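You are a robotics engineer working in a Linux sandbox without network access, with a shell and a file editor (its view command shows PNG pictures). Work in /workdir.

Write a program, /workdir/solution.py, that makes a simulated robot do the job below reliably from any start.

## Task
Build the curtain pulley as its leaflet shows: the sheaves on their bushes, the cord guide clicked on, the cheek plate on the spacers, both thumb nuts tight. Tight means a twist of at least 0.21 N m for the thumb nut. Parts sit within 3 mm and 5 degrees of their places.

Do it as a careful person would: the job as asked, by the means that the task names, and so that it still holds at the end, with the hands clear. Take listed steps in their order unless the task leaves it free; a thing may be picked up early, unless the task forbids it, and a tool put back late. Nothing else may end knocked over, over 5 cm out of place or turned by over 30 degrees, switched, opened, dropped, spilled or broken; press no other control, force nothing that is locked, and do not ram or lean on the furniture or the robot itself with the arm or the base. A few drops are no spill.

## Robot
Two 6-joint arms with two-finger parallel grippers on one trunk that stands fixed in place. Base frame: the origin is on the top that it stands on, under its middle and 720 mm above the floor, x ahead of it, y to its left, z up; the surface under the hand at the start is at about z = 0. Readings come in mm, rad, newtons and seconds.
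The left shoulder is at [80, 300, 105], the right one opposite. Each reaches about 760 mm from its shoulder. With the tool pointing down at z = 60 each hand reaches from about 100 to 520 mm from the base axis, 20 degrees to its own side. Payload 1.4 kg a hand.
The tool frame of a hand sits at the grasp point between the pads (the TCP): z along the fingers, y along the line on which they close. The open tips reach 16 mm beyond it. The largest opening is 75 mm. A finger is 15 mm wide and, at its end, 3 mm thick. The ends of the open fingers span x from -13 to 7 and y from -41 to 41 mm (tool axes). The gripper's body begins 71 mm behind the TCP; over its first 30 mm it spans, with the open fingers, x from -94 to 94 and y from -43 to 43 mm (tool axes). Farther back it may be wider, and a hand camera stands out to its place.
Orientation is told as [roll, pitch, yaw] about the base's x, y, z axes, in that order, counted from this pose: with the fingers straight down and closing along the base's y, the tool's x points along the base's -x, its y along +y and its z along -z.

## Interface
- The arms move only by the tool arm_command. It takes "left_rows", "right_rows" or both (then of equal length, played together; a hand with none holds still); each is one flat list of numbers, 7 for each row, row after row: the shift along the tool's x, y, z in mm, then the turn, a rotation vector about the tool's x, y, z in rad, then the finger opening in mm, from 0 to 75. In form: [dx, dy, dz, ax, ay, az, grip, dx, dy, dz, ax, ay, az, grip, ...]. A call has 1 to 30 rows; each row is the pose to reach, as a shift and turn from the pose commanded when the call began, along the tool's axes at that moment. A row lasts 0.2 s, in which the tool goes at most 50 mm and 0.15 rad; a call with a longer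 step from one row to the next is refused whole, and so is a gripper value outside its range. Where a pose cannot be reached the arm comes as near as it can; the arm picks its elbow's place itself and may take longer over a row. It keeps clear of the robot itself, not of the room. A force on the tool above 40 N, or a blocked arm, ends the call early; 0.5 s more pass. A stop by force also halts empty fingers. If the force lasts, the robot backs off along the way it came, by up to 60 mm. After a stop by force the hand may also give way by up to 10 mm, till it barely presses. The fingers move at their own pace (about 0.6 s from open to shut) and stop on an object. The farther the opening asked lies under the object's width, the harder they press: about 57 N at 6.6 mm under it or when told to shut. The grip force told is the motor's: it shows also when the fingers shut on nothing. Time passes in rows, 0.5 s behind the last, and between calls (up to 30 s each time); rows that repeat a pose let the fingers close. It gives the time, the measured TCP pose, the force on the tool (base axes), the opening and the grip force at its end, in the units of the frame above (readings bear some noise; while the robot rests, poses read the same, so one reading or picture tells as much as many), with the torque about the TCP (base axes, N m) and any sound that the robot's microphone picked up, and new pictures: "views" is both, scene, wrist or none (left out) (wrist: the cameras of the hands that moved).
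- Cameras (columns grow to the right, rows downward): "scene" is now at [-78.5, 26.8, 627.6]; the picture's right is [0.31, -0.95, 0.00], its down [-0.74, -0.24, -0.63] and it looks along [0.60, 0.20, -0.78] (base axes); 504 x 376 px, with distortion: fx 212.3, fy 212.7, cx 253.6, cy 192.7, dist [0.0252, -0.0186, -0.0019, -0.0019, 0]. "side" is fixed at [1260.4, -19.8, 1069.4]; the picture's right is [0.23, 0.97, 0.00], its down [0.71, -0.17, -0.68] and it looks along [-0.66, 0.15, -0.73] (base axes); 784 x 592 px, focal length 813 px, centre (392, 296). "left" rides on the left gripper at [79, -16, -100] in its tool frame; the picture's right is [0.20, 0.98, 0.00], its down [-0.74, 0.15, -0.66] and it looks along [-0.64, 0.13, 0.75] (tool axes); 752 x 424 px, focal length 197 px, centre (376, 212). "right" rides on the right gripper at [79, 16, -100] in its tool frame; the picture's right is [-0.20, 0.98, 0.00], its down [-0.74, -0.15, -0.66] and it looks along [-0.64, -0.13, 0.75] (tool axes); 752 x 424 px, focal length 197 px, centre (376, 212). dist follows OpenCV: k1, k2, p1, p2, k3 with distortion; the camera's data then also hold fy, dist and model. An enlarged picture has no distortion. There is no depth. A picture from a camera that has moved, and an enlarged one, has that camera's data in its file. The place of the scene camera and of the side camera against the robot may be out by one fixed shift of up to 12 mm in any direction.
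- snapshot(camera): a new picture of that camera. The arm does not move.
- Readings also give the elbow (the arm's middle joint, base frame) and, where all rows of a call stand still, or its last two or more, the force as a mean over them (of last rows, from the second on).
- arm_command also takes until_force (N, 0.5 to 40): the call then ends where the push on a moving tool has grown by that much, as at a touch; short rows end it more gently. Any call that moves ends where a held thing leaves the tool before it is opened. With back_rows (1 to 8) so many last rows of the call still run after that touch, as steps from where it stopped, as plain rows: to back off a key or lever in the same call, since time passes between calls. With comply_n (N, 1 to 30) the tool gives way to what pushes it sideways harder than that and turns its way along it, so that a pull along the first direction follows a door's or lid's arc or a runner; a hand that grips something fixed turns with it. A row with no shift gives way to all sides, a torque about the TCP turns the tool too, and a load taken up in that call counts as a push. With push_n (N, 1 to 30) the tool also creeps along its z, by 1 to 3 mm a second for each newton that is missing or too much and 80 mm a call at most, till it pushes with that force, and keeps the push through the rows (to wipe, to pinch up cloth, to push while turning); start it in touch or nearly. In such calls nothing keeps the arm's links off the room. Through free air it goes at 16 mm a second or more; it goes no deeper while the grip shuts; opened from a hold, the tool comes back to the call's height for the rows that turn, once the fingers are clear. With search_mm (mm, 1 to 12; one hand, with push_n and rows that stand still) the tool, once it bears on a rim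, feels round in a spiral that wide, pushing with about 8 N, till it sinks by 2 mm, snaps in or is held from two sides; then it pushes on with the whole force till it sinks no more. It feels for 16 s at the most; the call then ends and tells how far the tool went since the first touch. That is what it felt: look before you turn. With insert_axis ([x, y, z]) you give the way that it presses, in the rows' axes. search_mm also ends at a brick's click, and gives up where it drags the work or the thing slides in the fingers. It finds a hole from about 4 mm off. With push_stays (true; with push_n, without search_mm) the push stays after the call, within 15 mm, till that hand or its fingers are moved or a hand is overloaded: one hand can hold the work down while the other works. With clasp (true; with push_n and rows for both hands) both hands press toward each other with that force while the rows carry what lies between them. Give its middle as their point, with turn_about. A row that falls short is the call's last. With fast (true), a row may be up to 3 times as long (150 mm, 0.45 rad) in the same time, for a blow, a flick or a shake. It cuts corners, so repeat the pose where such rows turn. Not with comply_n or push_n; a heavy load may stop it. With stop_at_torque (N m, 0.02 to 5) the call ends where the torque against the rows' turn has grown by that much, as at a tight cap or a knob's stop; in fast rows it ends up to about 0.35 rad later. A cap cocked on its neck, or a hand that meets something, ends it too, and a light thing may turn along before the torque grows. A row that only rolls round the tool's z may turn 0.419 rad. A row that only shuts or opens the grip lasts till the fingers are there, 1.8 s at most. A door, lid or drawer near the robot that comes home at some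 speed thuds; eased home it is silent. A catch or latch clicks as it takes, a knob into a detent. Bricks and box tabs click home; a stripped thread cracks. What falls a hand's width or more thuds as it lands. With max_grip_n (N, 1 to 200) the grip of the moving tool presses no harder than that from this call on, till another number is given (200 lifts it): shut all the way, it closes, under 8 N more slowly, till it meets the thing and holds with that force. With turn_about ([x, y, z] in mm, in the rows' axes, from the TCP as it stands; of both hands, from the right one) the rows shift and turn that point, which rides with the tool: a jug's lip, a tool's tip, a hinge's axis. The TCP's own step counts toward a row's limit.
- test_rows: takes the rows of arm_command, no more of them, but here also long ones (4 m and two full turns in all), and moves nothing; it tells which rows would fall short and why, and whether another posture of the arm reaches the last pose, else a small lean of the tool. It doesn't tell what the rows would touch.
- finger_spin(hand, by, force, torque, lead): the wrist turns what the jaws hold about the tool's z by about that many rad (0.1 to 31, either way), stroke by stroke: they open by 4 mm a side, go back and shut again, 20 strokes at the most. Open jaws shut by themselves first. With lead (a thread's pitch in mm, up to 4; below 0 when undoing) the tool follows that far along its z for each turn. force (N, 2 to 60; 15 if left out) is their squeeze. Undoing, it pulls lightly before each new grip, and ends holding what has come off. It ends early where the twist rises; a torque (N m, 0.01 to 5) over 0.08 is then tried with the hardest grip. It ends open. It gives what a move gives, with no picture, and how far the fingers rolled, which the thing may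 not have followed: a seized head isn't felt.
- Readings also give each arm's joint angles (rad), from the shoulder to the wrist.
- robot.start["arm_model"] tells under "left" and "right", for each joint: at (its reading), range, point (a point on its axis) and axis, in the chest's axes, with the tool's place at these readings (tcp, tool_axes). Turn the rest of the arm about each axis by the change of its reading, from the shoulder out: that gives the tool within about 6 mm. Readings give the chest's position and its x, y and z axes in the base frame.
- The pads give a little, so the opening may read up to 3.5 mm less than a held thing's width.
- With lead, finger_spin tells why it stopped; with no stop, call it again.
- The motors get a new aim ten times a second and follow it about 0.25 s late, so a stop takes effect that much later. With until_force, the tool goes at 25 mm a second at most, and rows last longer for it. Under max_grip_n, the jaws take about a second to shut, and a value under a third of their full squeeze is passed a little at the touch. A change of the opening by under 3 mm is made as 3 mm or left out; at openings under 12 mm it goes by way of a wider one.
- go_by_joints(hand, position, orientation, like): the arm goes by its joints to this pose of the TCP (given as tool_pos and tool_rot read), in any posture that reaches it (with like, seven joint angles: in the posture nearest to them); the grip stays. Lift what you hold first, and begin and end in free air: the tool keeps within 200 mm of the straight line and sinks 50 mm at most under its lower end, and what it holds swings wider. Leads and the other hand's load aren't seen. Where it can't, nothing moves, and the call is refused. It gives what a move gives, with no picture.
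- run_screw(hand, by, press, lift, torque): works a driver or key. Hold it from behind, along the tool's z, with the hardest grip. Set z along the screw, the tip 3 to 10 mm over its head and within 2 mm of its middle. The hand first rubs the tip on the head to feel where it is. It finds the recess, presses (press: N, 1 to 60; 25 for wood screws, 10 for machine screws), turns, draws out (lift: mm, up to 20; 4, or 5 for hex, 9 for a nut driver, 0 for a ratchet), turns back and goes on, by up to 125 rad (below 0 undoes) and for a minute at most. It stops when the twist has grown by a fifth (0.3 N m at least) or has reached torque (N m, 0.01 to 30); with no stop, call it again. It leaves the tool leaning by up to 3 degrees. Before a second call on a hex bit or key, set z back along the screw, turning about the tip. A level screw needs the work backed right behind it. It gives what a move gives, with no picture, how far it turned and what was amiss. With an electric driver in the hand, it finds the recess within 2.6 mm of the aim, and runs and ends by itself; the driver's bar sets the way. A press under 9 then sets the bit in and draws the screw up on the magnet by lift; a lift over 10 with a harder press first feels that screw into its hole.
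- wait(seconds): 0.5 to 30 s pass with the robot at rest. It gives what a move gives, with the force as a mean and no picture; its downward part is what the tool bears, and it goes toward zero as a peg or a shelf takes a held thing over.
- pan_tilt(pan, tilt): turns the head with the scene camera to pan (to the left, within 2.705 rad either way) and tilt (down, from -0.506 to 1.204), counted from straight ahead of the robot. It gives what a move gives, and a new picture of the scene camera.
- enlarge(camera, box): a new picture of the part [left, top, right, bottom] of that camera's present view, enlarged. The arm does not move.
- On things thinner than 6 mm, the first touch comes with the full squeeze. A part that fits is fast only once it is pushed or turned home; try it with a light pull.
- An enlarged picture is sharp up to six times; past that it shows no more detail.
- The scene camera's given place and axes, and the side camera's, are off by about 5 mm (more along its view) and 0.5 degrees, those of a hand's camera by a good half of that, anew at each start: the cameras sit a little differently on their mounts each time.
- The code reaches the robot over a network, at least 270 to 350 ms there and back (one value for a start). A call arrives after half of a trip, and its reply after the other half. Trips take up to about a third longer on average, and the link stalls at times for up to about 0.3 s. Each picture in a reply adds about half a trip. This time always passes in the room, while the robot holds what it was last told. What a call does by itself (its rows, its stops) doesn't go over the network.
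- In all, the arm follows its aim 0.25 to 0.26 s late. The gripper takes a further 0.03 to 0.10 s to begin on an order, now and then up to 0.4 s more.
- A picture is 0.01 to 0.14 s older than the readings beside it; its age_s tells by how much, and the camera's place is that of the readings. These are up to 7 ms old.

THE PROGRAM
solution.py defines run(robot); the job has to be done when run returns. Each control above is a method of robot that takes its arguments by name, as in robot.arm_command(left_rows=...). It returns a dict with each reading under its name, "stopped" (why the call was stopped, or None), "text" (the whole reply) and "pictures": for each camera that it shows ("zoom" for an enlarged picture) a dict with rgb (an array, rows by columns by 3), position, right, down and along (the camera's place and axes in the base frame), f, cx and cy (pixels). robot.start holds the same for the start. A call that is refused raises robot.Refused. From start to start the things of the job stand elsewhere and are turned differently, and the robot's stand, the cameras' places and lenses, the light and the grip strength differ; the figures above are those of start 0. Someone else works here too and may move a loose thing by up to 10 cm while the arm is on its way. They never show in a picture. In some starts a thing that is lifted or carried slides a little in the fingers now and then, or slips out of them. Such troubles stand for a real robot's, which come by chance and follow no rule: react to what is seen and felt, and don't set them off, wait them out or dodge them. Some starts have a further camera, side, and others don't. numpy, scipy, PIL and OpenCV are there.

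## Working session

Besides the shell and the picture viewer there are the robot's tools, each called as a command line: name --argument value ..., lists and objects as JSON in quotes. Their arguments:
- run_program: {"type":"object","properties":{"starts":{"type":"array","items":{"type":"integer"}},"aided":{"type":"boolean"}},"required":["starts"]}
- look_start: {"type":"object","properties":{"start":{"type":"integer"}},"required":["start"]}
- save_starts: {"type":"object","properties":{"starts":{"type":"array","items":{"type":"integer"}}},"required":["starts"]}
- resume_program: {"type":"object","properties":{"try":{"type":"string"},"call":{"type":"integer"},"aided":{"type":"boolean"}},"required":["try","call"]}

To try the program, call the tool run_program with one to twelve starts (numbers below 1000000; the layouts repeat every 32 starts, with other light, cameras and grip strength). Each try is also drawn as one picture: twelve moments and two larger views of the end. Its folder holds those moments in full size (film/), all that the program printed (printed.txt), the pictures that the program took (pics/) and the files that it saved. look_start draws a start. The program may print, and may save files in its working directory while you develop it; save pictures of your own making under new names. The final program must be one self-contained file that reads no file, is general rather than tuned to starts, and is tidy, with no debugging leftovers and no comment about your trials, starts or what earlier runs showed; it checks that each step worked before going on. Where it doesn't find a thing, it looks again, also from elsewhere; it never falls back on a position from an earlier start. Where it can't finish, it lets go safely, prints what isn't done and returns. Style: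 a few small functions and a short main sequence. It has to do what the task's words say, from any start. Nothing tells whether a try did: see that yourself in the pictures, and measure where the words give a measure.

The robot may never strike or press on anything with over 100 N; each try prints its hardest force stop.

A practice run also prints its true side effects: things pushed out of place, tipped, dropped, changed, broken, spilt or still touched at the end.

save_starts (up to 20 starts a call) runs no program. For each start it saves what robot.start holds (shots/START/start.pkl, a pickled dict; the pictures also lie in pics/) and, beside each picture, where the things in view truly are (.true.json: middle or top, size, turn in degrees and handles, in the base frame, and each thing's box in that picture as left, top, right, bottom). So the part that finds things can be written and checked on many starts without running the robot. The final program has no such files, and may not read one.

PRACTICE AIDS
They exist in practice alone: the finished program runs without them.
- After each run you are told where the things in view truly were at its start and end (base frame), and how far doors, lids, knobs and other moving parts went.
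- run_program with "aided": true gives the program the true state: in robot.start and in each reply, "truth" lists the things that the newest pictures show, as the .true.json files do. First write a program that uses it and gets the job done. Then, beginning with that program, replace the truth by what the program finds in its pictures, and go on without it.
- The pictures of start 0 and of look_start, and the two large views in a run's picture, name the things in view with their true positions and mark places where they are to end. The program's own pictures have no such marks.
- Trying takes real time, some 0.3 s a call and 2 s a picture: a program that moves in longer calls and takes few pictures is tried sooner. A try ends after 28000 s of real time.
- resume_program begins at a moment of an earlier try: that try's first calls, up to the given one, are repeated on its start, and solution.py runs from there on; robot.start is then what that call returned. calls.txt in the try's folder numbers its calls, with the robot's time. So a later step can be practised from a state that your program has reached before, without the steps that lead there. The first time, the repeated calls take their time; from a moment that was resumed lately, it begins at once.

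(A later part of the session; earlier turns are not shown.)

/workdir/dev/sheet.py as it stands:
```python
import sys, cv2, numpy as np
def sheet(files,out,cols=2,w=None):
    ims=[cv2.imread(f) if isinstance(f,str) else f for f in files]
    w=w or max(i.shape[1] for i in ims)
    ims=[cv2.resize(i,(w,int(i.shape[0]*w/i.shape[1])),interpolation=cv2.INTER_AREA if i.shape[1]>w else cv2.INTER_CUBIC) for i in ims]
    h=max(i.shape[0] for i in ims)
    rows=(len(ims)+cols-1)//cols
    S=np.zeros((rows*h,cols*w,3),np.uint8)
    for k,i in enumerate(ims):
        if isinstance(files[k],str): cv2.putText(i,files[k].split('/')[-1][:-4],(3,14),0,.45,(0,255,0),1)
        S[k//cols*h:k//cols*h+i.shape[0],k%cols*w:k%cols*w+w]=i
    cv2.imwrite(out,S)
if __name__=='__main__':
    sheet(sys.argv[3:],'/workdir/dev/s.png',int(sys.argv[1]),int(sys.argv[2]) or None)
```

```bash
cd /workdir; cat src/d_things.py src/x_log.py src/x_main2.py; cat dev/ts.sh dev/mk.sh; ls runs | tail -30
```

```text
def star(z):
    angle = np.linspace(0, 2 * np.pi, 73)
    radius = 13.87 + 1.71 * np.cos(6 * angle)
    return np.c_[radius * np.cos(angle), radius * np.sin(angle), np.full(73, z)]


def resting(height, *ways, about=EY):
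    """The ways in which a part may rest, each given by its tilt in degrees, its middle's height, its width and tips."""
    return [Rest(pose((0, 0, z), turn(about * np.radians(tilt))) @ pose((0, 0, -height / 2)), width, tips)
            for tilt, z, width, tips in ways]


# width: what the fingers meet; tips: how far over the ground the fingertips hold it.
Rest = collections.namedtuple("Rest", "T width tips")
# period: the turn about its z after which a part looks the same, 0 if round; rests: the upright one first.
Kind = collections.namedtuple("Kind", "name shape colour size period rests")
# place: where the part's underside ends up on the frame; entry: the height at which it meets its pins.
Seat = collections.namedtuple("Seat", "kind place entry")

STUDS, AXLES, PEGS, DECK, BATTENS = 92.0, 41.0, (42.0, -53.0), 8.0, 16.0
THREAD, PITCH, TIGHT = 8.5, 1.25, 0.4  # mm of thread under a nut that is dropped on, mm a turn, and N m to turn it to
FRAME = Shape(
    [((s * x, y), [(r, DECK), (r, top - bevel), (r - 1, top)]) for s in (-1, 1)
     for x, y, r, top, bevel in ((STUDS, 0, 4, 58, 2), (AXLES, 0, 5, 40, 1), (*PEGS, 3, 22, 1))],
    [((-109.7, -67.8, 2), (109.7, 66, 7.8)), ((-109.7, 60.1, 7.8), (109.7, 66, 41.6))])
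LEAN = pose(axes=turn(EX * np.radians(62)))
LEAFLET = Shape(
    lines=[apply(LEAN, [(u, v, 0) for u, v in outline + outline[:1]]) for outline in (
        [(-210, 3), (210, 3), (210, 300), (-210, 300)], [(45, 13), (157, 13), (157, 83), (45, 83)],
        [(-124, 91), (-44, 66), (-44, 50), (-68, 14), (-159, 43), (-130, 70)])],
    hulls=[[(x, y, z) for x in (-210, 210) for y, z in ((0, 0), (141, 265), (146, 265), (5, 0))],
           [(x, y, z) for x in (-140, 140) for y, z in ((5, 0), (112, 200), (193, 0))],
           corners((-210, 5, 0), (210, 193, 3))], step=3)
BEHIND = Shape(hulls=[corners((-600, 280, 0), (600, 900, 270))])  # out of sight behind the leaflet: to be kept out of
REST = Shape(boxes=[((x, -27.5, 0), (x + 17.5, 27.5, BATTENS)) for x in (-77.5, 60)])
MAST = Shape(rods=[(0, 0, 45, 0, 110), (0, 0, 22, 110, 250)])
SHEAVE = Shape([((0, 0), [(28.5, 0.55), (28.5, 3.45)]), ((0, 0), [(28.5, 14.5), (28.5, 17.4), (27.9, 18)])],
               lines=[circle((0, 0, 18), 10.35)], rods=[(0, 0, 22, 1, 17)], step=0.8)
BUSH = Kind("bush", Shape([((0, 0), [(13, 0.5), (13, 2.5), (12.5, 3)]), ((0, 0), [(9, 3), (9, 23.4), (8.4, 24)])],
                          lines=[circle((0, 0, z), r) for r, z in ((5.5, 0.5), (5.5, 23.4), (6.1, 24))], step=0.6),
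            "bronze", (26, 18, 24), 0, resting(24, (0, 12, 18, 8), (101, 11, 18, 3), (180, 12, 26, 12)))
RED = Kind("red sheave", SHEAVE, "red", (57, 57, 18), 0, resting(18, (0, 9, 57, 0.5)))
WHITE = RED._replace(name="white sheave", colour="pale")
SPACER = Kind("spacer", Shape([((0, 0), [(8.45, 0), (9, 0.6), (9, 23.4), (8.45, 24)])],
                              lines=[circle((0, 0, z), 5.05) for z in (0, 24)], step=0.6),
              "grey", (18, 18, 24), 0, resting(24, (0, 12, 18, 7), (90, 9, 18, 3)))
GUIDE = Kind("cord guide", Shape(
    boxes=[((-52, -8.9, 0.1), (52, 8.9, 21.9))],
    lines=[circle((x, y, 11), 4.1, EX, EZ) for x in (-13, 13) for y in (-8.9, 8.9)]
    + [circle((x, 0, z), 3.6) for x in (-PEGS[0], PEGS[0]) for z in (0.1, 21.9)], step=0.8),
    "blue", (104, 18, 22), np.pi, resting(22, (0, 11, 18, 10), (90, 9, 22, 9), about=EX))
PLATE = Kind("cheek plate", Shape(
    boxes=[((-110, -18.9, 0), (110, 18.9, 6))],
    lines=[circle((s * x, 0, z), r) for s in (-1, 1) for x, r in ((AXLES, 6), (STUDS, 4.95)) for z in (0, 6)]),
    "pale", (220, 38, 6), np.pi, resting(6, (0, 3, 38, -4)))
NUT = Kind("thumb nut", Shape([((0, 0), [(8.5, 0.2), (8.5, 6)])], lines=[star(6.4), star(17.6)]
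                              + [circle((0, 0, z), 4.7) for z in (0.2, 17.6)], rods=[(0, 0, 13.2, 6.4, 17.6)], step=0.6),
           "yellow", (31, 28, 18), np.pi / 3, resting(18, (0, 9, 30, 4), (90, 14.5, 30, 5), (180, 9, 30, 2)))
STEPS = ([Seat(BUSH, (x, 0, DECK), 40) for x in (-AXLES, AXLES)]
         + [Seat(kind, (x, 0, 11), 32) for kind, x in ((RED, -AXLES), (WHITE, AXLES))]
         + [Seat(SPACER, (x, 0, DECK), 58) for x in (-STUDS, STUDS)]
         + [Seat(GUIDE, (0, PEGS[1], DECK), 22), Seat(PLATE, (0, 0, 32), 58)]
         + [Seat(NUT, (x, 0, 38), 58) for x in (-STUDS, STUDS)])


class Failure(Exception):
    """A step did not work out."""


class Thing:
    """A loose part in one of its rests, at the place and heading of a pose. Its stance is the ground under it."""

    def __init__(self, kind, rest, T, ground=0):
        self.kind, self.rest, self.upright = kind, rest, abs(rest.T[2, 2]) > 0.99
        angle = np.subtract(*(np.arctan2(U[1, 0 if self.upright else 2], U[0, 0 if self.upright else 2]) for U in (T, rest.T)))
        self.stance = yawed(angle, (*middle_of(kind, T)[:2], ground))
        self.T = self.stance @ rest.T
        self.middle = middle_of(kind, self.T)


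def middle_of(kind, T):
    return apply(T, EZ * kind.size[2] / 2)


def is_bar(kind):
    return kind.period == np.pi


def spun(kind, T):
    """The looks that a round part with lobes may have at a pose."""
    return [T @ yawed(a) for a in np.linspace(0, kind.period, 8, endpoint=False)] if kind is NUT else [T]


# ---- development only ----
import pickle, time, os, sys, traceback
np.set_printoptions(precision=2, suppress=True, linewidth=220)
LOG, FITS, SHOT = [], [], [0]
NAMES = {id(k.shape): k.name for k in (BUSH, RED, SPACER, GUIDE, PLATE, NUT)}; NAMES[id(FRAME)] = 'frame'; NAMES[id(LEAFLET)] = 'leaflet'
TRUE = {'bronze bush':BUSH,'red sheave wheel':RED,'white sheave wheel':WHITE,'spacer sleeve':SPACER,'cord guide':GUIDE,'cheek plate':PLATE,'thumb nut':NUT}
CLOCK = [0]
_print = print
def print(*a): _print(*a, flush=True); say('!!', *a)
TRACE = open('trace.txt', 'w')
def say(*a): _print('%6.1f' % CLOCK[0], *a, flush=True, file=TRACE)
def vec(D): return np.r_[D[:3, 3], np.degrees(turn_of(D))]
def shot(view, shape, T, others, score, tag):
    im = view.rgb[:, :, ::-1].copy(); _, px, _ = view.outline(shape, T, others)
    if im.shape[1] < 376: k = 2; im = cv2.resize(im, None, fx=2, fy=2, interpolation=cv2.INTER_CUBIC)
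    else: k = 1
    for u in (px + .5) * k - .5: cv2.circle(im, (int(round(u[0] * 4)), int(round(u[1] * 4))), 2, (0, 255, 0), -1, cv2.LINE_8, 2)
    SHOT[0] += 1; cv2.imwrite('f%03d_%s_%02.0f.jpg' % (SHOT[0], tag.replace(' ', ''), score * 100), im, [1, 88]); return SHOT[0]
DEPTH = [0]
def logged(name):
    f = globals()[name]
    def g(views, shape, T, *a, **k):
        DEPTH[0] += 1
        try: r = f(views, shape, T, *a, **k)
        finally: DEPTH[0] -= 1
        if DEPTH[0] == 0:
            V = views if isinstance(views, list) else [views]; T0 = T[0] if isinstance(T, list) else T
            others = k.get('others', a[1] if name == 'refine' and len(a) > 1 else a[2] if name == 'best_fit' and len(a) > 2 else ())
            if name == 'polish': others = a[1]
            tag = NAMES.get(id(shape), 'hand')
            if name != 'polish' and tag not in ('hand', 'frame'): return r
            n = [shot(v, shape, r[0], others, r[1], tag) for v in V[:1]]
            say('   fit', tag, n, '%.2f' % r[1], vec(inv(T0) @ r[0]))
        return r
    globals()[name] = g
logged('refine'); logged('best_fit'); logged('polish')
def quiet(name):
    f = globals()[name]
    def g(*a, **k):
        DEPTH[0] += 1
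        try: return f(*a, **k)
        finally: DEPTH[0] -= 1
    globals()[name] = g
def traced(name):
    f = globals()[name]
    def g(*a, **k):
        say(name, *[x.name if isinstance(x, (Arm, Kind)) else x.kind.name if isinstance(x, Thing) else (x.kind.name, x.place) if isinstance(x, Seat) else round(x, 2) if isinstance(x, (int, float)) else '' for x in a]); t = time.process_time()
        r = f(*a, **k)
        if isinstance(r, (float, bool, np.bool_)) or time.process_time() - t > 8: say(' ', name, '->', r if isinstance(r, (float, bool, np.bool_)) else '', 'cpu %.0f' % (time.process_time() - t))
        return r
    globals()[name] = g
_move, _follow, _grip = Arm.move, Arm.follow, Arm.grip
def move(self, T, within=None, **k):
    r = _move(self, T, within, **k); D = self.tool()
    say('   move', T[:3, 3].round(1), 'off', (D[:3, 3] - T[:3, 3]).round(1), np.degrees(turn_of(D[:3, :3] @ T[:3, :3].T)).round(1), 'F', self.value('contact_force'), 'gap', self.value('finger_gap')); return r
def follow(self, *a, **k):
    r = _follow(self, *a, **k); CLOCK[0] = self.reply['clock']
    if r: say('   STOPPED', r[:70])
    LOG.append((self.side, joints(self.side, self.aim), self.angles(), self.value('contact_force'), self.value('ft_torque')))
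    if 'push_n' in k: say('   PUSH', self.tool()[:3, 3], self.value('contact_force'), self.reply['text'].split('clock')[0][:400])
    for line in self.reply['text'].split('\n'):
        if any(w in line for w in ('sound', 'heard', 'short')): say('   TEXT', line[:200])
    return r
def grip(self, gap):
    r = _grip(self, gap)
    if gap < 1: say('   grip', r, self.value('gripper_force'))
    return r
_push = Arm.push
def push(self, *P, **k):
    r = _push(self, *P, **k); D = self.tool(); T = P[-1]
    say('   push', T[:3, 3].round(1), 'off', (D[:3, 3] - T[:3, 3]).round(1), np.degrees(turn_of(D[:3, :3] @ T[:3, :3].T)).round(1), 'F', np.max(k.get('force', 0)), self.value('contact_force'), 'T', self.value('ft_torque')); return r
Arm.move, Arm.follow, Arm.grip, Arm.push = move, follow, grip, push
def true_bench(bench, truth):
    bench.loose = []
    for t in truth:
        T = yawed(np.radians(t['yaw']), np.array(t['centre']) * (1, 1, 0))
        if t['name'] in TRUE:
            k = TRUE[t['name']]; bench.loose.append(Thing(k, k.rests[int(t['tilt'] > 45)], T @ k.rests[int(t['tilt'] > 45)].T, t['foot_top_z'][0]))
        elif t['name'] == 'pulley frame': bench.frame = T @ pose((0, 1, 0))
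        elif t['name'] == 'batten rest': bench.fixtures[REST] = T
        elif 'curtain' in t['name']: bench.fixtures[LEAFLET] = T @ pose((0, -96.5, 0))
import io, base64, zlib
class Counted:
    def __init__(s, robot, n=0): s._r, s.n, s.start, s.Refused = robot, n, robot.start, robot.Refused
    def __getattr__(s, name):
        f = getattr(s._r, name)
        def g(*a, **k):
            r = f(*a, **k); s.n += 1
            if 'clock' in r: CLOCK[0] = r['clock']
            return r
        return g
STATIC = dict(FRAME=FRAME, LEAFLET=LEAFLET, REST=REST, MAST=MAST, BEHIND=BEHIND, **{k.name: k for k in TRUE.values()}, **{'s' + k.name: k.shape for k in TRUE.values()}, **{'seat%d' % i: s for i, s in enumerate(STEPS)}, **{'r%d' % i + k.name: r for k in TRUE.values() for i, r in enumerate(k.rests)})
class Pk(pickle.Pickler):
    def persistent_id(s, o):
        if isinstance(o, Counted): return 'robot'
        if isinstance(o, View): return None
        for n, v in STATIC.items():
            if v is o: return n
def state_of(o): return {k: v for k, v in o.__dict__.items()}
def checkpoint(bench, tag):
    arms = [dict(a.__dict__, heard='', lens=dict(f=a.lens.f, centre=a.lens.centre, size=a.lens.size), reply={k: v for k, v in a.reply.items() if k not in ('pictures', 'truth', 'arm_model')}) for a in bench.arms]
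    d = dict({k: v for k, v in bench.__dict__.items() if k not in ('arms', 'loose')}, arms=arms, loose=[t.__dict__ for t in bench.loose], n=bench.robot.n)
    b = io.BytesIO(); Pk(b).dump(d); open('ck_%03d_%s.txt' % (bench.robot.n, tag.replace(' ', '')), 'wb').write(base64.b64encode(zlib.compress(b.getvalue())))
    say('CHECKPOINT', bench.robot.n, tag)
def restore(robot, text):
    class Un(pickle.Unpickler):
        def persistent_load(s, n): return robot if n == 'robot' else STATIC[n]
    def make(c, d): o = c.__new__(c); o.__dict__.update(d); return o
    d = Un(io.BytesIO(zlib.decompress(base64.b64decode(text)))).load(); robot.n = d.pop('n')
    d['arms'] = [make(Arm, dict(a, lens=make(View, a['lens']))) for a in d['arms']]; d['loose'] = [Thing(t['kind'], t['rest'], t['stance'] @ t['rest'].T, t['stance'][2, 3]) for t in d['loose']]
    for a in d['arms']: a.aim = a.reading(); a.__dict__.setdefault('troubles', [])
    d.setdefault('made_way', False)
    return make(Bench, d)
def tell(arm, *names):
    t = arm.robot.snapshot(camera=arm.name).get('truth', [])
    for x in t:
        if any(n in x['name'] for n in names): say('   TRUTH', x['name'], x['centre'], 'yaw', x['yaw'], 'tilt', x['tilt'], x['foot_top_z'], {k: v for k, v in x.items() if k not in ('name', 'centre', 'yaw', 'tilt', 'foot_top_z', 'box', 'size')})
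def outside(robot, place, radius, tag, camera='side'):
    if camera not in robot.start['pictures'] and camera != 'scene': camera = 'scene'
    v = View(robot.snapshot(camera=camera)['pictures'][camera]); c = v.project(np.array(place, float)); h = max(radius * v.f / norm(place - v.camera[:3, 3]), v.size[1] / 12)
    p = robot.enlarge(camera=camera, box=[int(a) for a in (c[0] - h * 1.33, c[1] - h, c[0] + h * 1.33, c[1] + h)])['pictures']['zoom']
    SHOT[0] += 1; cv2.imwrite('f%03d_out_%s.jpg' % (SHOT[0], tag), p['rgb'][:, :, ::-1])

_sight, _see_seated = sight, see_seated
def sight(bench, arm, seat):
    G, h = _sight(bench, arm, seat); D = inv(G) @ arm.tool() @ arm.load[1]
    say('  sight', D[:3, 3].round(1), 'tilt', np.degrees(turn_of(D)).round(1)); return G, h
def see_seated(bench, arm, seat):
    P, T = _see_seated(bench, arm, seat)
    if T is None: say('  seated NONE'); return P, T
    D = inv(P) @ T; say('  seated', D[:3, 3].round(1), 'tilt', np.degrees(D[:2, 2]).round(1)); return P, T
LIMIT=99
for n in ('find_frame','find_leaflet','find_parts','place_leaflet'): quiet(n)
for n in ('tune','pick','enter','work_down','tighten','set_down','explore','survey','put_aside','come_over','turn_over','make_way'): traced(n)
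_take_in,_do_step,_run,_tune,_twist,_pick=take_in,do_step,run,tune,twist,pick
def take_in(bench,view,others,*a):
    _take_in(bench,view,others,*a); SHOT[0]+=1; im=view.rgb[:,:,::-1].copy()
    pickle.dump((cv2.imencode('.png',view.rgb)[1],view.f,view.centre,view.camera),open('view%03d.pkl'%SHOT[0],'wb'))
    for sh,T in bench.obstacles():
        for u in view.outline(sh,T)[1]: cv2.circle(im,(int(u[0]),int(u[1])),1,(0,255,0),-1)
    cv2.imwrite('f%03d_survey.jpg'%SHOT[0],im)
    say('found',[(t.kind.name.split()[-1][:3],[r is t.rest for r in t.kind.rests].index(True),*map(int,t.middle)) for t in bench.loose],'frame',bench.frame[:2,3],'leaflet',apply(bench.fixtures[LEAFLET],(0,96.5,0))[:2],'%.1f'%np.degrees(heading(bench.fixtures[LEAFLET])),'MISSING',[k.name for k in bench.missing()])
def tune(bench,arm): _tune(bench,arm); say('errors',arm.errors*np.repeat([100,100,1,100,1,100],3), vec(inv(arm.told_mount)@arm.mount))
def twist(*a):
    r=_twist(*a); say('  twisted',r[0],'%.2f'%r[1]); return r
def pick(bench,c): say('plan %s %.0f t%.0f'%(c.arm.name[0],c.cost,np.degrees(np.arccos(-c.start[2,2])))); return _pick(bench,c)
def do_step(bench,seat):
    if seat in bench.seated: return
    if len(bench.seated)>=LIMIT: raise Failure("limit")
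    if bench.frame is not None: checkpoint(bench,seat.kind.name)
    _do_step(bench,seat)
def run(robot):
    global Bench
    robot=Counted(robot)
    if CK:
        def far(ck):
            b=restore(robot,ck); s=robot.start
            if 'clock' in s: return min(abs(a.reply['clock']-s['clock']) for a in b.arms)
            return min(norm((a.reading()@a.told_mount)[:3,3]-s['pictures']['zoom']['position']) for a in b.arms)
        say('restored',[round(far(c),1) for c in CK]); b=restore(robot,min(CK,key=far)); Bench=lambda r:b
    try: _run(robot)
    except Exception: print(traceback.format_exc()[-1500:])
    say('END',robot.n)
#!/usr/bin/env python3
# very compact trace: dev/ts.sh RUNDIR...   (one line per step)
import sys,re,glob
def nums(l): return [float(x) for x in re.findall(r'-?\d+\.?\d*',l)]
for d in sys.argv[1:] or [sorted(glob.glob('/workdir/runs/*/'))[-1]]:
    out=d.rstrip('/').split('/')[-1]+':'; low=[]
    for l in open(d+'/trace.txt'):
        w=l.split(); 
        if len(w)<2: continue
        k=w[1]; r=l.split(None,2)[2].strip() if len(w)>2 else ''
        if k=='CHECKPOINT': out+=' |%s%s'%(w[2],w[3][:3] if w[3] not in('cord','cheek','thumb') else w[4][:3])
        elif k=='plan': out+=' %s%s%s'%(w[2],w[3],w[4] if w[4]!='t0' else '')
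        elif k=='sight': out+=' %.0f'%nums(r)[2]
        elif k=='seated': out+=' S%s'%('NONE' if 'NONE' in r else '%.1f'%nums(r)[2])
        elif k=='twisted': out+='' if float(w[3])<.16 else '(T%s)'%w[3]
        elif k=='work_down': out+=' W' if '->' not in l else ''
        elif k in('set_down','put_aside','come_over','survey') and '->' not in l: out+=' <%s>'%k
        elif k=='found': out+=' MISS'+l.split('MISSING')[1].strip() if '[]' not in l else ''
        elif k=='!!': out+=' !!'+r[:110]
        elif k=='STOPPED' and 'changed by as' not in l: out+=' STOP('+r[-45:]+')'
        elif k=='TEXT': out+=' {'+r[:30]+'}'
        elif k=='END': out+=' END'+r
        elif k=='fit' and nums(r.split(']')[1])[0]<.68 and '|' in out: out+=' ?%s%s:%.2f'%(w[2][:3],re.findall(r'\d+',r)[0],nums(r.split(']')[1])[0])
    print(out)
#!/bin/bash
# dev/mk.sh MAIN [CHECKPOINT_FILES] : all modules + logging + a dev main ; dev/mk.sh : the final program
cd /workdir; M=$(ls src/[a-w]_*.py)
if [ -n "$1" ]; then cat $M src/x_log.py src/$1.py > solution.py; shift; echo "CK=[]" >> solution.py; for f in "$@"; do echo "CK.append('$(cat $f)')" >> solution.py; done; else cat $M > solution.py; fi
python3 -m py_compile solution.py && wc -l solution.py; rm -rf __pycache__
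051_start46
051_start49
051_start50
051_start51
051_start52
051_start53
051_start55
051_start56
052_start33
052_start57
052_start59
052_start60
052_start62
052_start67
052_start72
052_start79
052_start85
052_start90
052_start93
052_start95
054_start105
054_start127
054_start131
054_start137
054_start169
054_start259
054_start64
054_start73
054_start86
054_start99
```

```bash
cd /workdir; for s in 127 259 131; do echo "== $s"; dev/ts.sh runs/054_start$s | cut -c1-2500; done
```

```text
== 127
054_start127: <survey> l1 59 43 34 35 27 W 0 S-0.2 |103bus r3t10 58 41 35 22 W -0 S-0.5 |142red r7t10 <set_down> l4 60 30 24 17 W 17 14 11 9 7 5 2 1 0 S0.6 |222whi l4 55 31 23 17 W 17 14 12 10 7 4 2 1 0 S0.3 |276spa l1 67 60 53 43 W 1 0 S0.8 |317spa l1 67 60 52 45 W 31 1 S0.6 |352gui r2 <set_down> l1 58 23 17 8 W -0 -1 -1 -1 -1 -1 -0 -1 -1 -1 -1 <put_aside> <set_down> l1 <set_down> l1 57 23 18 17 14 14 14 14 18 17 10 W 1 1 1 {heard: snap} 0 S-0.4 |532pla l5t28 44 35 30 30 19 W 0 S0.1 |569nut l4t10 ?thu255:0.33 33 30 22 11 W 9 S9.3 S8.7 S7.5 S6.4 S5.8 S5.4 S5.0 S4.2 S3.9 S3.3 S2.8 S2.2 S1.3 S0.9(T0.50) |732nut l14t48 !!Trouble: the thumb nut is not in the hand. <survey> l13t37 ?thu296:0.28 <survey> l16t37 !!Trouble: the thumb nut is not in the hand. {left hand out of reach, approa} <survey> <come_over> ?thu302:0.34 SNONE !!Trouble: no hand can bring the thumb nut to its seat. <survey> !!Trouble: no hand can bring the thumb nut to its seat. <survey> !!Trouble: no hand can bring the thumb nut to its seat. <survey> !!Trouble: no hand can bring the thumb nut to its seat. <survey> !!Trouble: no hand can bring the thumb nut to its seat. !!Stopped: the thumb nut could not be fitted. Not done: thumb nut. END923
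== 259
054_start259: <survey> r3t20 56 42 35 31 31 31 31 36 35 31 31 18 W 20 5 -1 S-0.8 |140bus l9t35 STOP(nd): the held thing left the tool; the comman) !!Trouble: the bush is not in the hand. <survey> !!Trouble: no hand can bring the bush to its seat. <survey> !!Trouble: no hand can bring the bush to its seat. <survey> MISS['bush'] <come_over> ?bus88:0.19 SNONE MISS['bush'] MISS['bush'] MISS['bush'] MISS['bush'] MISS['bush'] MISS['bush'] MISS['bush'] MISS['bush'] !!Trouble: no hand can bring the bush to its seat. <survey> MISS['bush'] <come_over> ?bus100:0.23 SNONE !!Trouble: no hand can bring the bush to its seat. <survey> MISS['bush'] <come_over> ?bus104:0.15 SNONE MISS['bush'] MISS['bush'] MISS['bush'] MISS['bush'] MISS['bush'] MISS['bush'] MISS['bush'] MISS['bush'] MISS['bush'] MISS['bush'] !!Trouble: no bush is to be found. <survey> MISS['bush'] <come_over> ?bus117:0.16 SNONE MISS['bush'] MISS['bush'] MISS['bush'] MISS['bush'] MISS['bush'] MISS['bush'] MISS['bush'] MISS['bush'] MISS['bush'] MISS['bush'] !!Trouble: no bush is to be found. !!Stopped: the bush could not be fitted. Not done: bush, red sheave, white sheave, spacer, spacer, cord guide, c END556
== 131
054_start131: <survey> r3t20 61 41 33 23 W 17 8 -0 S-0.7 |105bus l7t26 <set_down> ?bus69:0.47 ?bus70:0.46 r1t10 58 42 36 31 31 31 18 W -0 S-0.7 |169red r5t20 54 ?fra94:0.66 27 26 20 17 W 17 15 14 11 8 5 2 1 1 S1.1 |232whi l5t20 54 33 25 20 18 16 W 18 12 9 9 6 6 3 2 2 2 3 2 -0 S-0.1 |314spa r5t28 67 61 52 53 50 50 34 W 31 14 6 -1 S0.3 |374spa <survey> r16t50 <set_down> ?spa191:0.43 ?spa192:0.46 r2t10 66 60 53 50 50 43 W 32 0 S0.6 |465gui r1 <set_down> r3t20 60 22 19 16 1 W 2 2 1 ?fra232:0.62 1 {heard: snap} ?fra236:0.67 0 S-0.0 |547pla r20t44 <set_down> ?che242:0.39 ?che243:0.50 r2t20 ?che244:0.32 r2t20 ?che246:0.63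 ?che247:0.52 ?che248:0.52 !!Trouble: the cheek plate is not seen in the hand. <survey> MISS['cheek plate'] <put_aside> <set_down> ?che250:0.57 ?che251:0.57 r5t10 ?che252:0.64 ?che253:0.61 ?che254:0.60 44 ?che256:0.58 ?che257:0.59 33 ?che259:0.59 ?che260:0.59 29 ?che262:0.61 ?che263:0.61 25 ?che265:0.60 ?che266:0.60 24 {right hand out of reach, appro} ?che268:0.61 ?che269:0.61 23 W {right hand out of reach, appro} ?che271:0.65 ?che272:0.64 23 ?che274:0.62 ?che275:0.62 23 ?che277:0.42 ?che278:0.61 8 ?fra280:0.63 ?fra281:0.63 ?fra282:0.63 ?che283:0.57 SNONE !!Trouble: the cheek plate is not seen on its pins. {right hand out of reach, appro} {right hand out of reach, appro} <survey> MISS['cheek plate'] <come_over> ?che286:0.58 SNONE MISS['cheek plate'] MISS['cheek plate'] MISS['cheek plate'] MISS['cheek plate'] MISS['cheek plate'] MISS['cheek plate'] MISS['cheek plate'] MISS['cheek plate'] MISS['cheek plate'] MISS['cheek plate'] !!Trouble: no cheek plate is to be found. <survey> MISS['cheek plate'] <come_over> ?che301:0.58 SNONE MISS['cheek plate'] MISS['cheek plate'] MISS['cheek plate'] MISS['cheek plate'] MISS['cheek plate'] MISS['cheek plate'] MISS['cheek plate'] MISS['cheek plate'] MISS['cheek plate'] MISS['cheek plate'] !!Trouble: no cheek plate is to be found. <survey> MISS['cheek plate'] <come_over> ?fra313:0.66 ?fra314:0.66 ?fra315:0.65 ?che316:0.59 SNONE MISS['cheek plate'] MISS['cheek plate'] MISS['cheek plate'] MISS['cheek plate'] MISS['cheek plate'] MISS['cheek plate'] MISS['cheek plate'] MISS['cheek plate'] MISS['cheek plate'] MISS['cheek plate'] !!Trouble: no cheek plate is to be found. <survey> MISS['cheek plate'] <come_over> ?che329:0.58 SNONE MISS['cheek plate'] MISS['cheek plate'] MISS['cheek plate'] MISS['cheek plate'] MISS['cheek plate'] MISS['cheek plate']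 MISS['cheek plate'] MISS['cheek plate'] MISS['cheek plate'] MISS['cheek p
```

```bash
cd /workdir; awk '/CHECKPOINT 732/{f=1} f' runs/054_start127/trace.txt | head -60 | cut -c1-220; echo; awk '/CHECKPOINT 140/{f=1} f' runs/054_start259/trace.txt | head -24 | cut -c1-260
```

```text
1279.2 CHECKPOINT 732 thumb nut
1279.2 plan l 14 t48
1279.2 pick  
1289.5    fit thumb nut [294] 0.82 [ 0.33 -0.03 -0.1   0.05 -0.19  0.08]
1293.7    move [660.3 163.5  46.6] off [ 0.3 -0.2  0.9] [-0.2  0.1  0.2] F [-4.2  0.9 -0.9] gap 48.3
1294.7    move [667.2 155.5  32.6] off [-1.8  0.1 -5.4] [ 0.4  1.1 -0.3] F [0.3 0.1 0.1] gap 48.3
1299.1    move [671.1 151.   24.6] off [ 3.5 -1.1 15.4] [-0.3 -2.4 -0.1] F [-5.9 -0.4 -0.8] gap 48.3
1300.8    grip 0.0 41.6
1300.8 !! Trouble: the thumb nut is not in the hand.
1303.6    move [654.9 170.4  68.2] off [ -2.4   1.3 -13. ] [0.3 1.5 0.2] F [-1.3  0.7 -1.1] gap 10.0
1313.2 survey 
1327.1 found [] frame [299.93  75.02] leaflet [517.84 -70.39] -137.4 MISSING ['thumb nut']
1327.1   survey ->  cpu 12
1327.1 explore  
1327.1 plan l 13 t37
1327.1 pick  
1352.3    fit thumb nut [296] 0.28 [ 0.64  0.45  2.03 -0.    0.01 -0.43]
1352.3 found [('nut', 0, 691, 123, 9)] frame [299.93  75.02] leaflet [517.84 -70.39] -137.4 MISSING []
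1352.3   pick -> False cpu 1
1352.3 make_way  -1.0
1363.4    grip 0.0 41.4
1370.9    move [552.2 107.8  34. ] off [-2.2  1.3  0.5] [0.1 0.1 0.3] F [-2.7  1.3 -0.1] gap 0.0
1374.4    move [594.9  61.4  34. ] off [ 8.7  1.  17.2] [-0.4 -2.5  0.5] F [-2.4  2.9  0.4] gap 0.0
1376.3    move [527.5 120.8  69. ] off [ -2.8  -1.6 -13.8] [ 0.7  2.1 -0.6] F [ 1.9 -1.2  0.1] gap 0.0
1385.6 survey 
1399.7 found [('nut', 0, 685, 123, 9)] frame [299.94  75.02] leaflet [539.53 -92.45] -142.9 MISSING []
1399.7   survey ->  cpu 11
1399.7   make_way ->  cpu 12
1399.7 plan l 16 t37
1399.7 pick  
1422.3    fit thumb nut [299] 0.87 [-0.01 -0.01 -0.   -0.02  0.03 -0.01]
1426.4    move [677.3 134.1  53.3] off [ 1.  -1.1  2. ] [-0.1 -0.4 -0.1] F [ 3.4 -0.2  1.2] gap 47.7
1427.4    move [683.7 128.4  39.3] off [-4.4  0.1 -4.2] [ 0.1  1.2 -0.1] F [-0.5  0.8  0.8] gap 47.7
1431.6    move [687.3 125.2  31.3] off [-3.7  0.6 -6.6] [-0.3  0.8 -0. ] F [1.5 2.7 0.8] gap 47.5
1433.1    grip 0.0 41.6
1433.1 !! Trouble: the thumb nut is not in the hand.
1435.8    move [667.8 138.1  56.8] off [ 4.8 -1.9 -1.2] [ 0.4 -0.8  0.1] F [ 0.7 -0.7 -0.8] gap 10.0
1445.7    TEXT left hand out of reach, approached as far as the arm can: row 11 (row 11: joint 4 at its end (1 is at the shoulder); short by 11.0 mm and 0.017 rad)
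1445.7 survey 
1459.7 found [] frame [299.93  75.02] leaflet [539.51 -92.42] -142.9 MISSING ['thumb nut']
1459.7   survey ->  cpu 11
1459.7 come_over  ('thumb nut', (92.0, 0, 38)) 10
1477.1    fit frame [301] 0.95 [ 0.65  0.07 -0.3   0.35 -0.15  0.06]
1477.1    fit thumb nut [302] 0.34 [-1.65 -1.94  3.49  0.02 -0.69 -1.03]
1477.1   seated NONE
1477.1 explore  
1486.5 found [('nut', 0, 734, 72, 9)] frame [299.93  75.02] leaflet [539.51 -92.42] -142.9 MISSING []
1486.5 !! Trouble: no hand can bring the thumb nut to its seat.
1502.1 survey 
1515.9 found [] frame [299.93  75.02] leaflet [539.52 -92.42] -142.9 MISSING ['thumb nut']
1515.9   survey ->  cpu 11
1515.9 explore  
1515.9 !! Trouble: no hand can bring the thumb nut to its seat.
1515.9 survey 
1541.4 found [] frame [299.94  75.02] leaflet [539.52 -92.41] -142.9 MISSING ['thumb nut']
1541.4   survey ->  cpu 11
1541.4 explore  
1541.4 !! Trouble: no hand can bring the thumb nut to its seat.
1541.4 survey 
1567.0 found [] frame [299.94  75.02] leaflet [539.49 -92.42] -142.9 MISSING ['thumb nut']

 278.6 CHECKPOINT 140 bush
 278.6 plan l 9 t35
 278.6 pick  
 301.4    fit bush [83] 0.85 [ 0.   -0.01  0.04 -0.   -0.2   0.  ]
 305.5    move [599.2  38.   47.2] off [-1.  -1.2  0.9] [ 0.1 -0.6 -0.1] F [-6.6  2.6 -2. ] gap 36.0
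 306.6    move [606.3  34.   33.2] off [-0.5  1.1  3.4] [-0.2 -0.2  0. ] F [ 3.2 -1.1  0.6] gap 36.0
 310.8    move [610.4  31.6  25.2] off [ -6.6   4.1 -16.5] [1.2 2.5 0. ] F [ 3.4 -1.  -0.6] gap 36.0
 312.3    STOPPED stopped in row 2 (left hand): the held thing left the tool; the comman
 312.3    grip 0.0 44.1
 312.3 !! Trouble: the bush is not in the hand.
 314.9    move [590.8  41.9  54.4] off [ 1.5 -1.6  2.4] [-0.3 -0.8  0. ] F [ 0.5 -0.2 -0.2] gap 9.9
 325.2 survey 
 341.3 found [('she', 0, 301, -28, 9), ('nut', 0, 230, -82, 9), ('nut', 0, 483, -206, 9), ('she', 0, 407, 86, 9), ('pla', 0, 713, -66, 19), ('gui', 1, 179, -148, 9), ('spa', 0, 347, 54, 12), ('bus', 0, 721, -6, 12), ('spa', 0, 740, -270, 12)] frame [465.45 -67
 341.3   survey ->  cpu 26
 341.3 explore  
 341.3 !! Trouble: no hand can bring the bush to its seat.
 372.8 survey 
 388.7 found [('she', 0, 301, -28, 9), ('nut', 0, 230, -82, 9), ('nut', 0, 483, -206, 9), ('she', 0, 407, 86, 9), ('pla', 0, 713, -66, 19), ('gui', 1, 179, -148, 8), ('bus', 0, 721, -6, 12), ('spa', 0, 347, 54, 12), ('spa', 0, 740, -270, 12)] frame [465.47 -67
 388.7   survey ->  cpu 25
 388.7 explore  
 388.7 !! Trouble: no hand can bring the bush to its seat.
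 388.7 survey 
 434.3 found [('she', 0, 301, -28, 9), ('nut', 0, 230, -82, 9), ('nut', 0, 483, -206, 9), ('she', 0, 407, 86, 9), ('pla', 0, 713, -66, 19), ('gui', 1, 179, -148, 9), ('spa', 0, 347, 54, 12), ('spa', 0, 740, -270, 12)] frame [465.44 -67.78] leaflet [ 454.95 -35
 434.3   survey ->  cpu 25
```

```bash
cd /workdir; awk '/CHECKPOINT 547/{f=1} f' runs/054_start131/trace.txt | head -70 | cut -c1-200; ls runs/054_start131 | grep -E 'f24|f25[0-4]'
```

```text
 974.1 CHECKPOINT 547 cheek plate
 974.1 plan r 20 t44
 974.1 pick  
 982.3    fit cheek plate [241] 0.98 [ 0.08  0.   -0.    0.04 -0.03 -0.  ]
 984.0    move [662.1 -63.6  56.1] off [0.8 0.1 0.4] [ 0.1 -0.3 -0.1] F [-7.2 -2.2 -1.2] gap 56.0
 985.3    move [671.  -59.3  42.1] off [-1.2 -0.6 -0.3] [ 0.  -0.1 -0. ] F [5.9 2.1 0.6] gap 56.0
 987.3    move [676.  -56.8  34.1] off [-0.3 -0.7  0.1] [-0.2  0.3 -0. ] F [ 0.9 -0.5 -0.1] gap 56.0
 989.3    grip 37.4 57.0
 990.3    move [654.  -67.6  69.1] off [ -6.3  -1.1 -12. ] [-0.8  2.2 -0.3] F [6.6 1.4 0. ] gap 37.4
 990.3   pick -> True cpu 0
 990.3 set_down  right  
 994.8    fit cheek plate [242] 0.39 [ 6.73  1.95 -0.93  0.02 -0.31  0.8 ]
 994.8    fit cheek plate [243] 0.50 [-1.59  0.1   0.76 -0.01  0.24  0.02]
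 999.5    move [170.2 149.6  20.9] off [-0.8  1.2  0.2] [ 0.1  0.1 -0.2] F [-0.2 -0.9 -1.8] gap 37.4
1003.6    move [169.7 155.1  12.9] off [0.3 4.1 6.5] [ 1.1 -0.2  0.1] F [ 1.4 -1.9  6.6] gap 37.4
1004.7    push [170.  159.2  19.4] off [0.3 0.3 0.1] [ 0.  -0.1  0.1] F 0 [-1.1 -3.1  3.9] T [-0.09 -0.11 -0.05]
1008.2    push [172.6 135.8  56.4] off [ -3.8  -4.2 -16.2] [-1.9  0.7  0.2] F 0 [ 0.2  1.2 -1.2] T [ 0.04 -0.01  0.  ]
1008.2 plan r 2 t20
1008.2 pick  
1012.9    fit cheek plate [244] 0.32 [ 1.24  0.76 -1.24 -0.02  0.    0.39]
1012.9 found [('nut', 0, 232, -73, 9), ('nut', 0, 487, -194, 9), ('pla', 0, 165, 131, 3)] frame [469.11 -56.06] leaflet [ 456.6  -371.85] 179.6 MISSING []
1012.9   pick -> False cpu 5
1012.9 plan r 2 t20
1012.9 pick  
1022.0    fit cheek plate [246] 0.63 [-0.23 -0.01 -0.02 -0.08 -0.11  0.01]
1024.8    move [166.2 118.   40.7] off [0.7 0.5 0.7] [-0.   0.1 -0. ] F [-0.5 -0.8 -0.3] gap 56.4
1025.8    move [166.8 122.8  26.7] off [ 0.2 -0.3  0.1] [0.1 0.  0.1] F [-0.6  0.   0.8] gap 56.4
1026.9    move [167.1 125.5  18.7] off [-0.5 -0.2  0.6] [0.3 0.1 0.2] F [-0.2 -1.3  1.7] gap 56.4
1028.8    grip 37.2 56.9
1030.9    move [165.7 113.5  53.7] off [1.4 0.1 1.9] [-0.  -0.3 -0.1] F [ 0.8  4.  -1.4] gap 37.2
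1030.9   pick -> True cpu 0
1035.8 enter  right ('cheek plate', (0, 0, 32))
1035.8    fit cheek plate [247] 0.52 [-2.5   0.46  0.69  0.06  0.36  0.25]
1035.8    fit cheek plate [248] 0.52 [-1.8   0.41  0.96  0.03  0.13  0.01]
1035.8 !! Trouble: the cheek plate is not seen in the hand.
1038.2    grip 37.2 56.1
1039.7    move [447.2 -51.8 123.3] off [ 0.5 -2.7 -4.7] [-0.1  0.3 -0. ] F [ 4.2  1.5 -0.6] gap 37.2
1048.4 survey 
1061.4 found [('nut', 0, 232, -73, 9), ('nut', 0, 488, -194, 9)] frame [469.42 -56.22] leaflet [ 456.61 -371.98] 179.6 MISSING ['cheek plate']
1061.4   survey ->  cpu 12
1061.4 put_aside  right
1061.4 set_down  right  
1082.9    fit cheek plate [250] 0.57 [ 0.09  0.04 -0.84 -0.07  2.99  0.11]
1082.9    fit cheek plate [251] 0.57 [ 0.36 -0.03 -0.18 -0.06 -0.15  0.02]
1088.3    move [178.1  72.6  30.6] off [ 0.6 -1.2 -1.7] [-0.5  0.1 -0. ] F [-0.7 -0.4 -2.1] gap 37.2
1092.5    move [178.8  75.2  22.6] off [-0.5  2.5  1.5] [ 0.5 -0.1 -0. ] F [-0.4 -0.9 -0.3] gap 37.2
1093.5    push [178.3  77.7  24.1] off [0.5 0.  0.4] [-0.  -0.  -0.2] F 0 [-1.  -2.7 -1.2] T [ 0.04  0.   -0.04]
1096.6    push [175.2  65.9  59.5] off [-0.9 -1.1 -4. ] [-0.4  0.2  0. ] F 0 [ 0.4  0.2 -1.9] T [ 0.   -0.01  0.  ]
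1096.6 explore  
1096.6 plan r 5 t10
1096.6 pick  
1101.7    fit cheek plate [252] 0.64 [-0.12  0.01  0.03  0.08 -0.07  0.  ]
1104.5    move [177.2  75.2  39.3] off [0.2 1.  0.6] [-0.1 -0.  -0. ] F [-0.2 -0.8  0. ] gap 56.2
1105.5    move [177.8  77.6  25.3] off [-0.3 -1.1 -0.8] [-0.2 -0.  -0.1] F [ 0.3 -1.5  0.6] gap 56.2
1106.6    move [178.2  78.9  17.3] off [-0.4  0.7 -0.6] [-0.1 -0.1 -0. ] F [ 0.  -1.   1.6] gap 56.2
1108.2    grip 37.4 56.6
1110.3    move [176.7  72.9  52.3] off [ 0.6 -0.1  1.6] [-0.1 -0.   0.2] F [ 0.2 -0.5 -1.5] gap 37.4
1110.3   pick -> True cpu 0
1113.7 enter  right ('cheek plate', (0, 0, 32))
1113.7    fit cheek plate [253] 0.61 [ 0.43 -0.05  0.51 -0.11 -0.37 -0.51]
1113.7    fit cheek plate [254] 0.60 [-0.41  0.09  0.28  0.01  0.12 -0.08]
1113.7    fit frame [255] 0.96 [ 0.5  -0.72  0.51  0.22  0.35  0.08]
1113.7   sight [-2.   0.1 43.5] tilt [ 1.1  0.6 -0.9]
1119.6    move [466.  -55.3  84.3] off [-1.1 -1.  -3. ] [-0.2  0.4  0.3] F [-2.2 -1.5 -2.4] gap 37.4
1119.6    fit cheek plate [256] 0.58 [-0.6   0.07  0.27 -0.03  0.08 -0.07]
1119.6    fit cheek plate [257] 0.59 [-0.35  0.06  0.29  0.06  0.1  -0.01]
1119.6    fit frame [258] 0.98 [ 0.24 -0.52  0.74  0.06  0.28 -0.02]
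1119.6   sight [-2.1 -0.6 33. ] tilt [-0.4  0.4  0.4]
1122.6    move [467.  -55.8  77.2] off [-0.3 -0.1 -0.3] [-0.   0.1  0. ] F [-3.1 -0.8 -2.8] gap 37.4
1122.6    fit cheek plate [259] 0.59 [-0.26 -0.02 -0.01 -0.03 -0.19  0.08]
f240_cordguide_90.jpg
f241_cheekplate_98.jpg
f242_cheekplate_39.jpg
f243_cheekplate_50.jpg
f244_cheekplate_32.jpg
f245_survey.jpg
f246_cheekplate_63.jpg
f247_cheekplate_52.jpg
f248_cheekplate_52.jpg
f249_survey.jpg
f250_cheekplate_57.jpg
f251_cheekplate_57.jpg
f252_cheekplate_64.jpg
f253_cheekplate_61.jpg
f254_cheekplate_60.jpg
```

```bash
cd /workdir; ls runs/054_start259 | grep -v '^f[0-9]' | head -30; sed -n '140,165p' runs/054_start259/calls.txt | cut -c1-400; cat runs/054_start259/printed.txt | head
```

```text
calls.txt
ck_140_bush.txt
film
film.png
pics
printed.txt
solution.py
trace.txt
view001.pkl
view084.pkl
view085.pkl
view086.pkl
view089.pkl
view090.pkl
view091.pkl
view092.pkl
view093.pkl
view094.pkl
view095.pkl
view096.pkl
view097.pkl
view098.pkl
view101.pkl
view102.pkl
view105.pkl
view106.pkl
view107.pkl
view108.pkl
view109.pkl
view110.pkl
140 279.5 s enlarge
141 282.1 s arm_command
142 289.2 s arm_command
143 291.5 s arm_command
144 298.4 s arm_command
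145 301.4 s arm_command
146 301.8 s enlarge
147 303.4 s arm_command
148 304.4 s arm_command
149 305.5 s arm_command
150 306.6 s arm_command
151 307.6 s arm_command
152 308.8 s arm_command
153 309.8 s arm_command
154 310.8 s arm_command
155 312.3 s arm_command
156 313.5 s arm_command
157 314.9 s arm_command
158 321.8 s arm_command
159 325.2 s arm_command
160 326.5 s pan_tilt
161 327.0 s enlarge
162 327.5 s enlarge
163 327.9 s enlarge
164 328.4 s enlarge
165 328.9 s enlarge
Trouble: the bush is not in the hand.
Trouble: no hand can bring the bush to its seat.
Trouble: no hand can bring the bush to its seat.
Trouble: no hand can bring the bush to its seat.
Trouble: no hand can bring the bush to its seat.
Trouble: no bush is to be found.
Trouble: no bush is to be found.
Stopped: the bush could not be fitted. Not done: bush, red sheave, white sheave, spacer, spacer, cord guide, cheek plate, thumb nut, thumb nut.
```

```bash
cd /workdir; python3 dev/sheet.py 3 500 runs/054_start131/f24[1-4]*.jpg runs/054_start131/f24[67]*.jpg runs/054_start131/f25[0-4]*.jpg runs/054_start131/f283*.jpg
```

```text
(no output)
```

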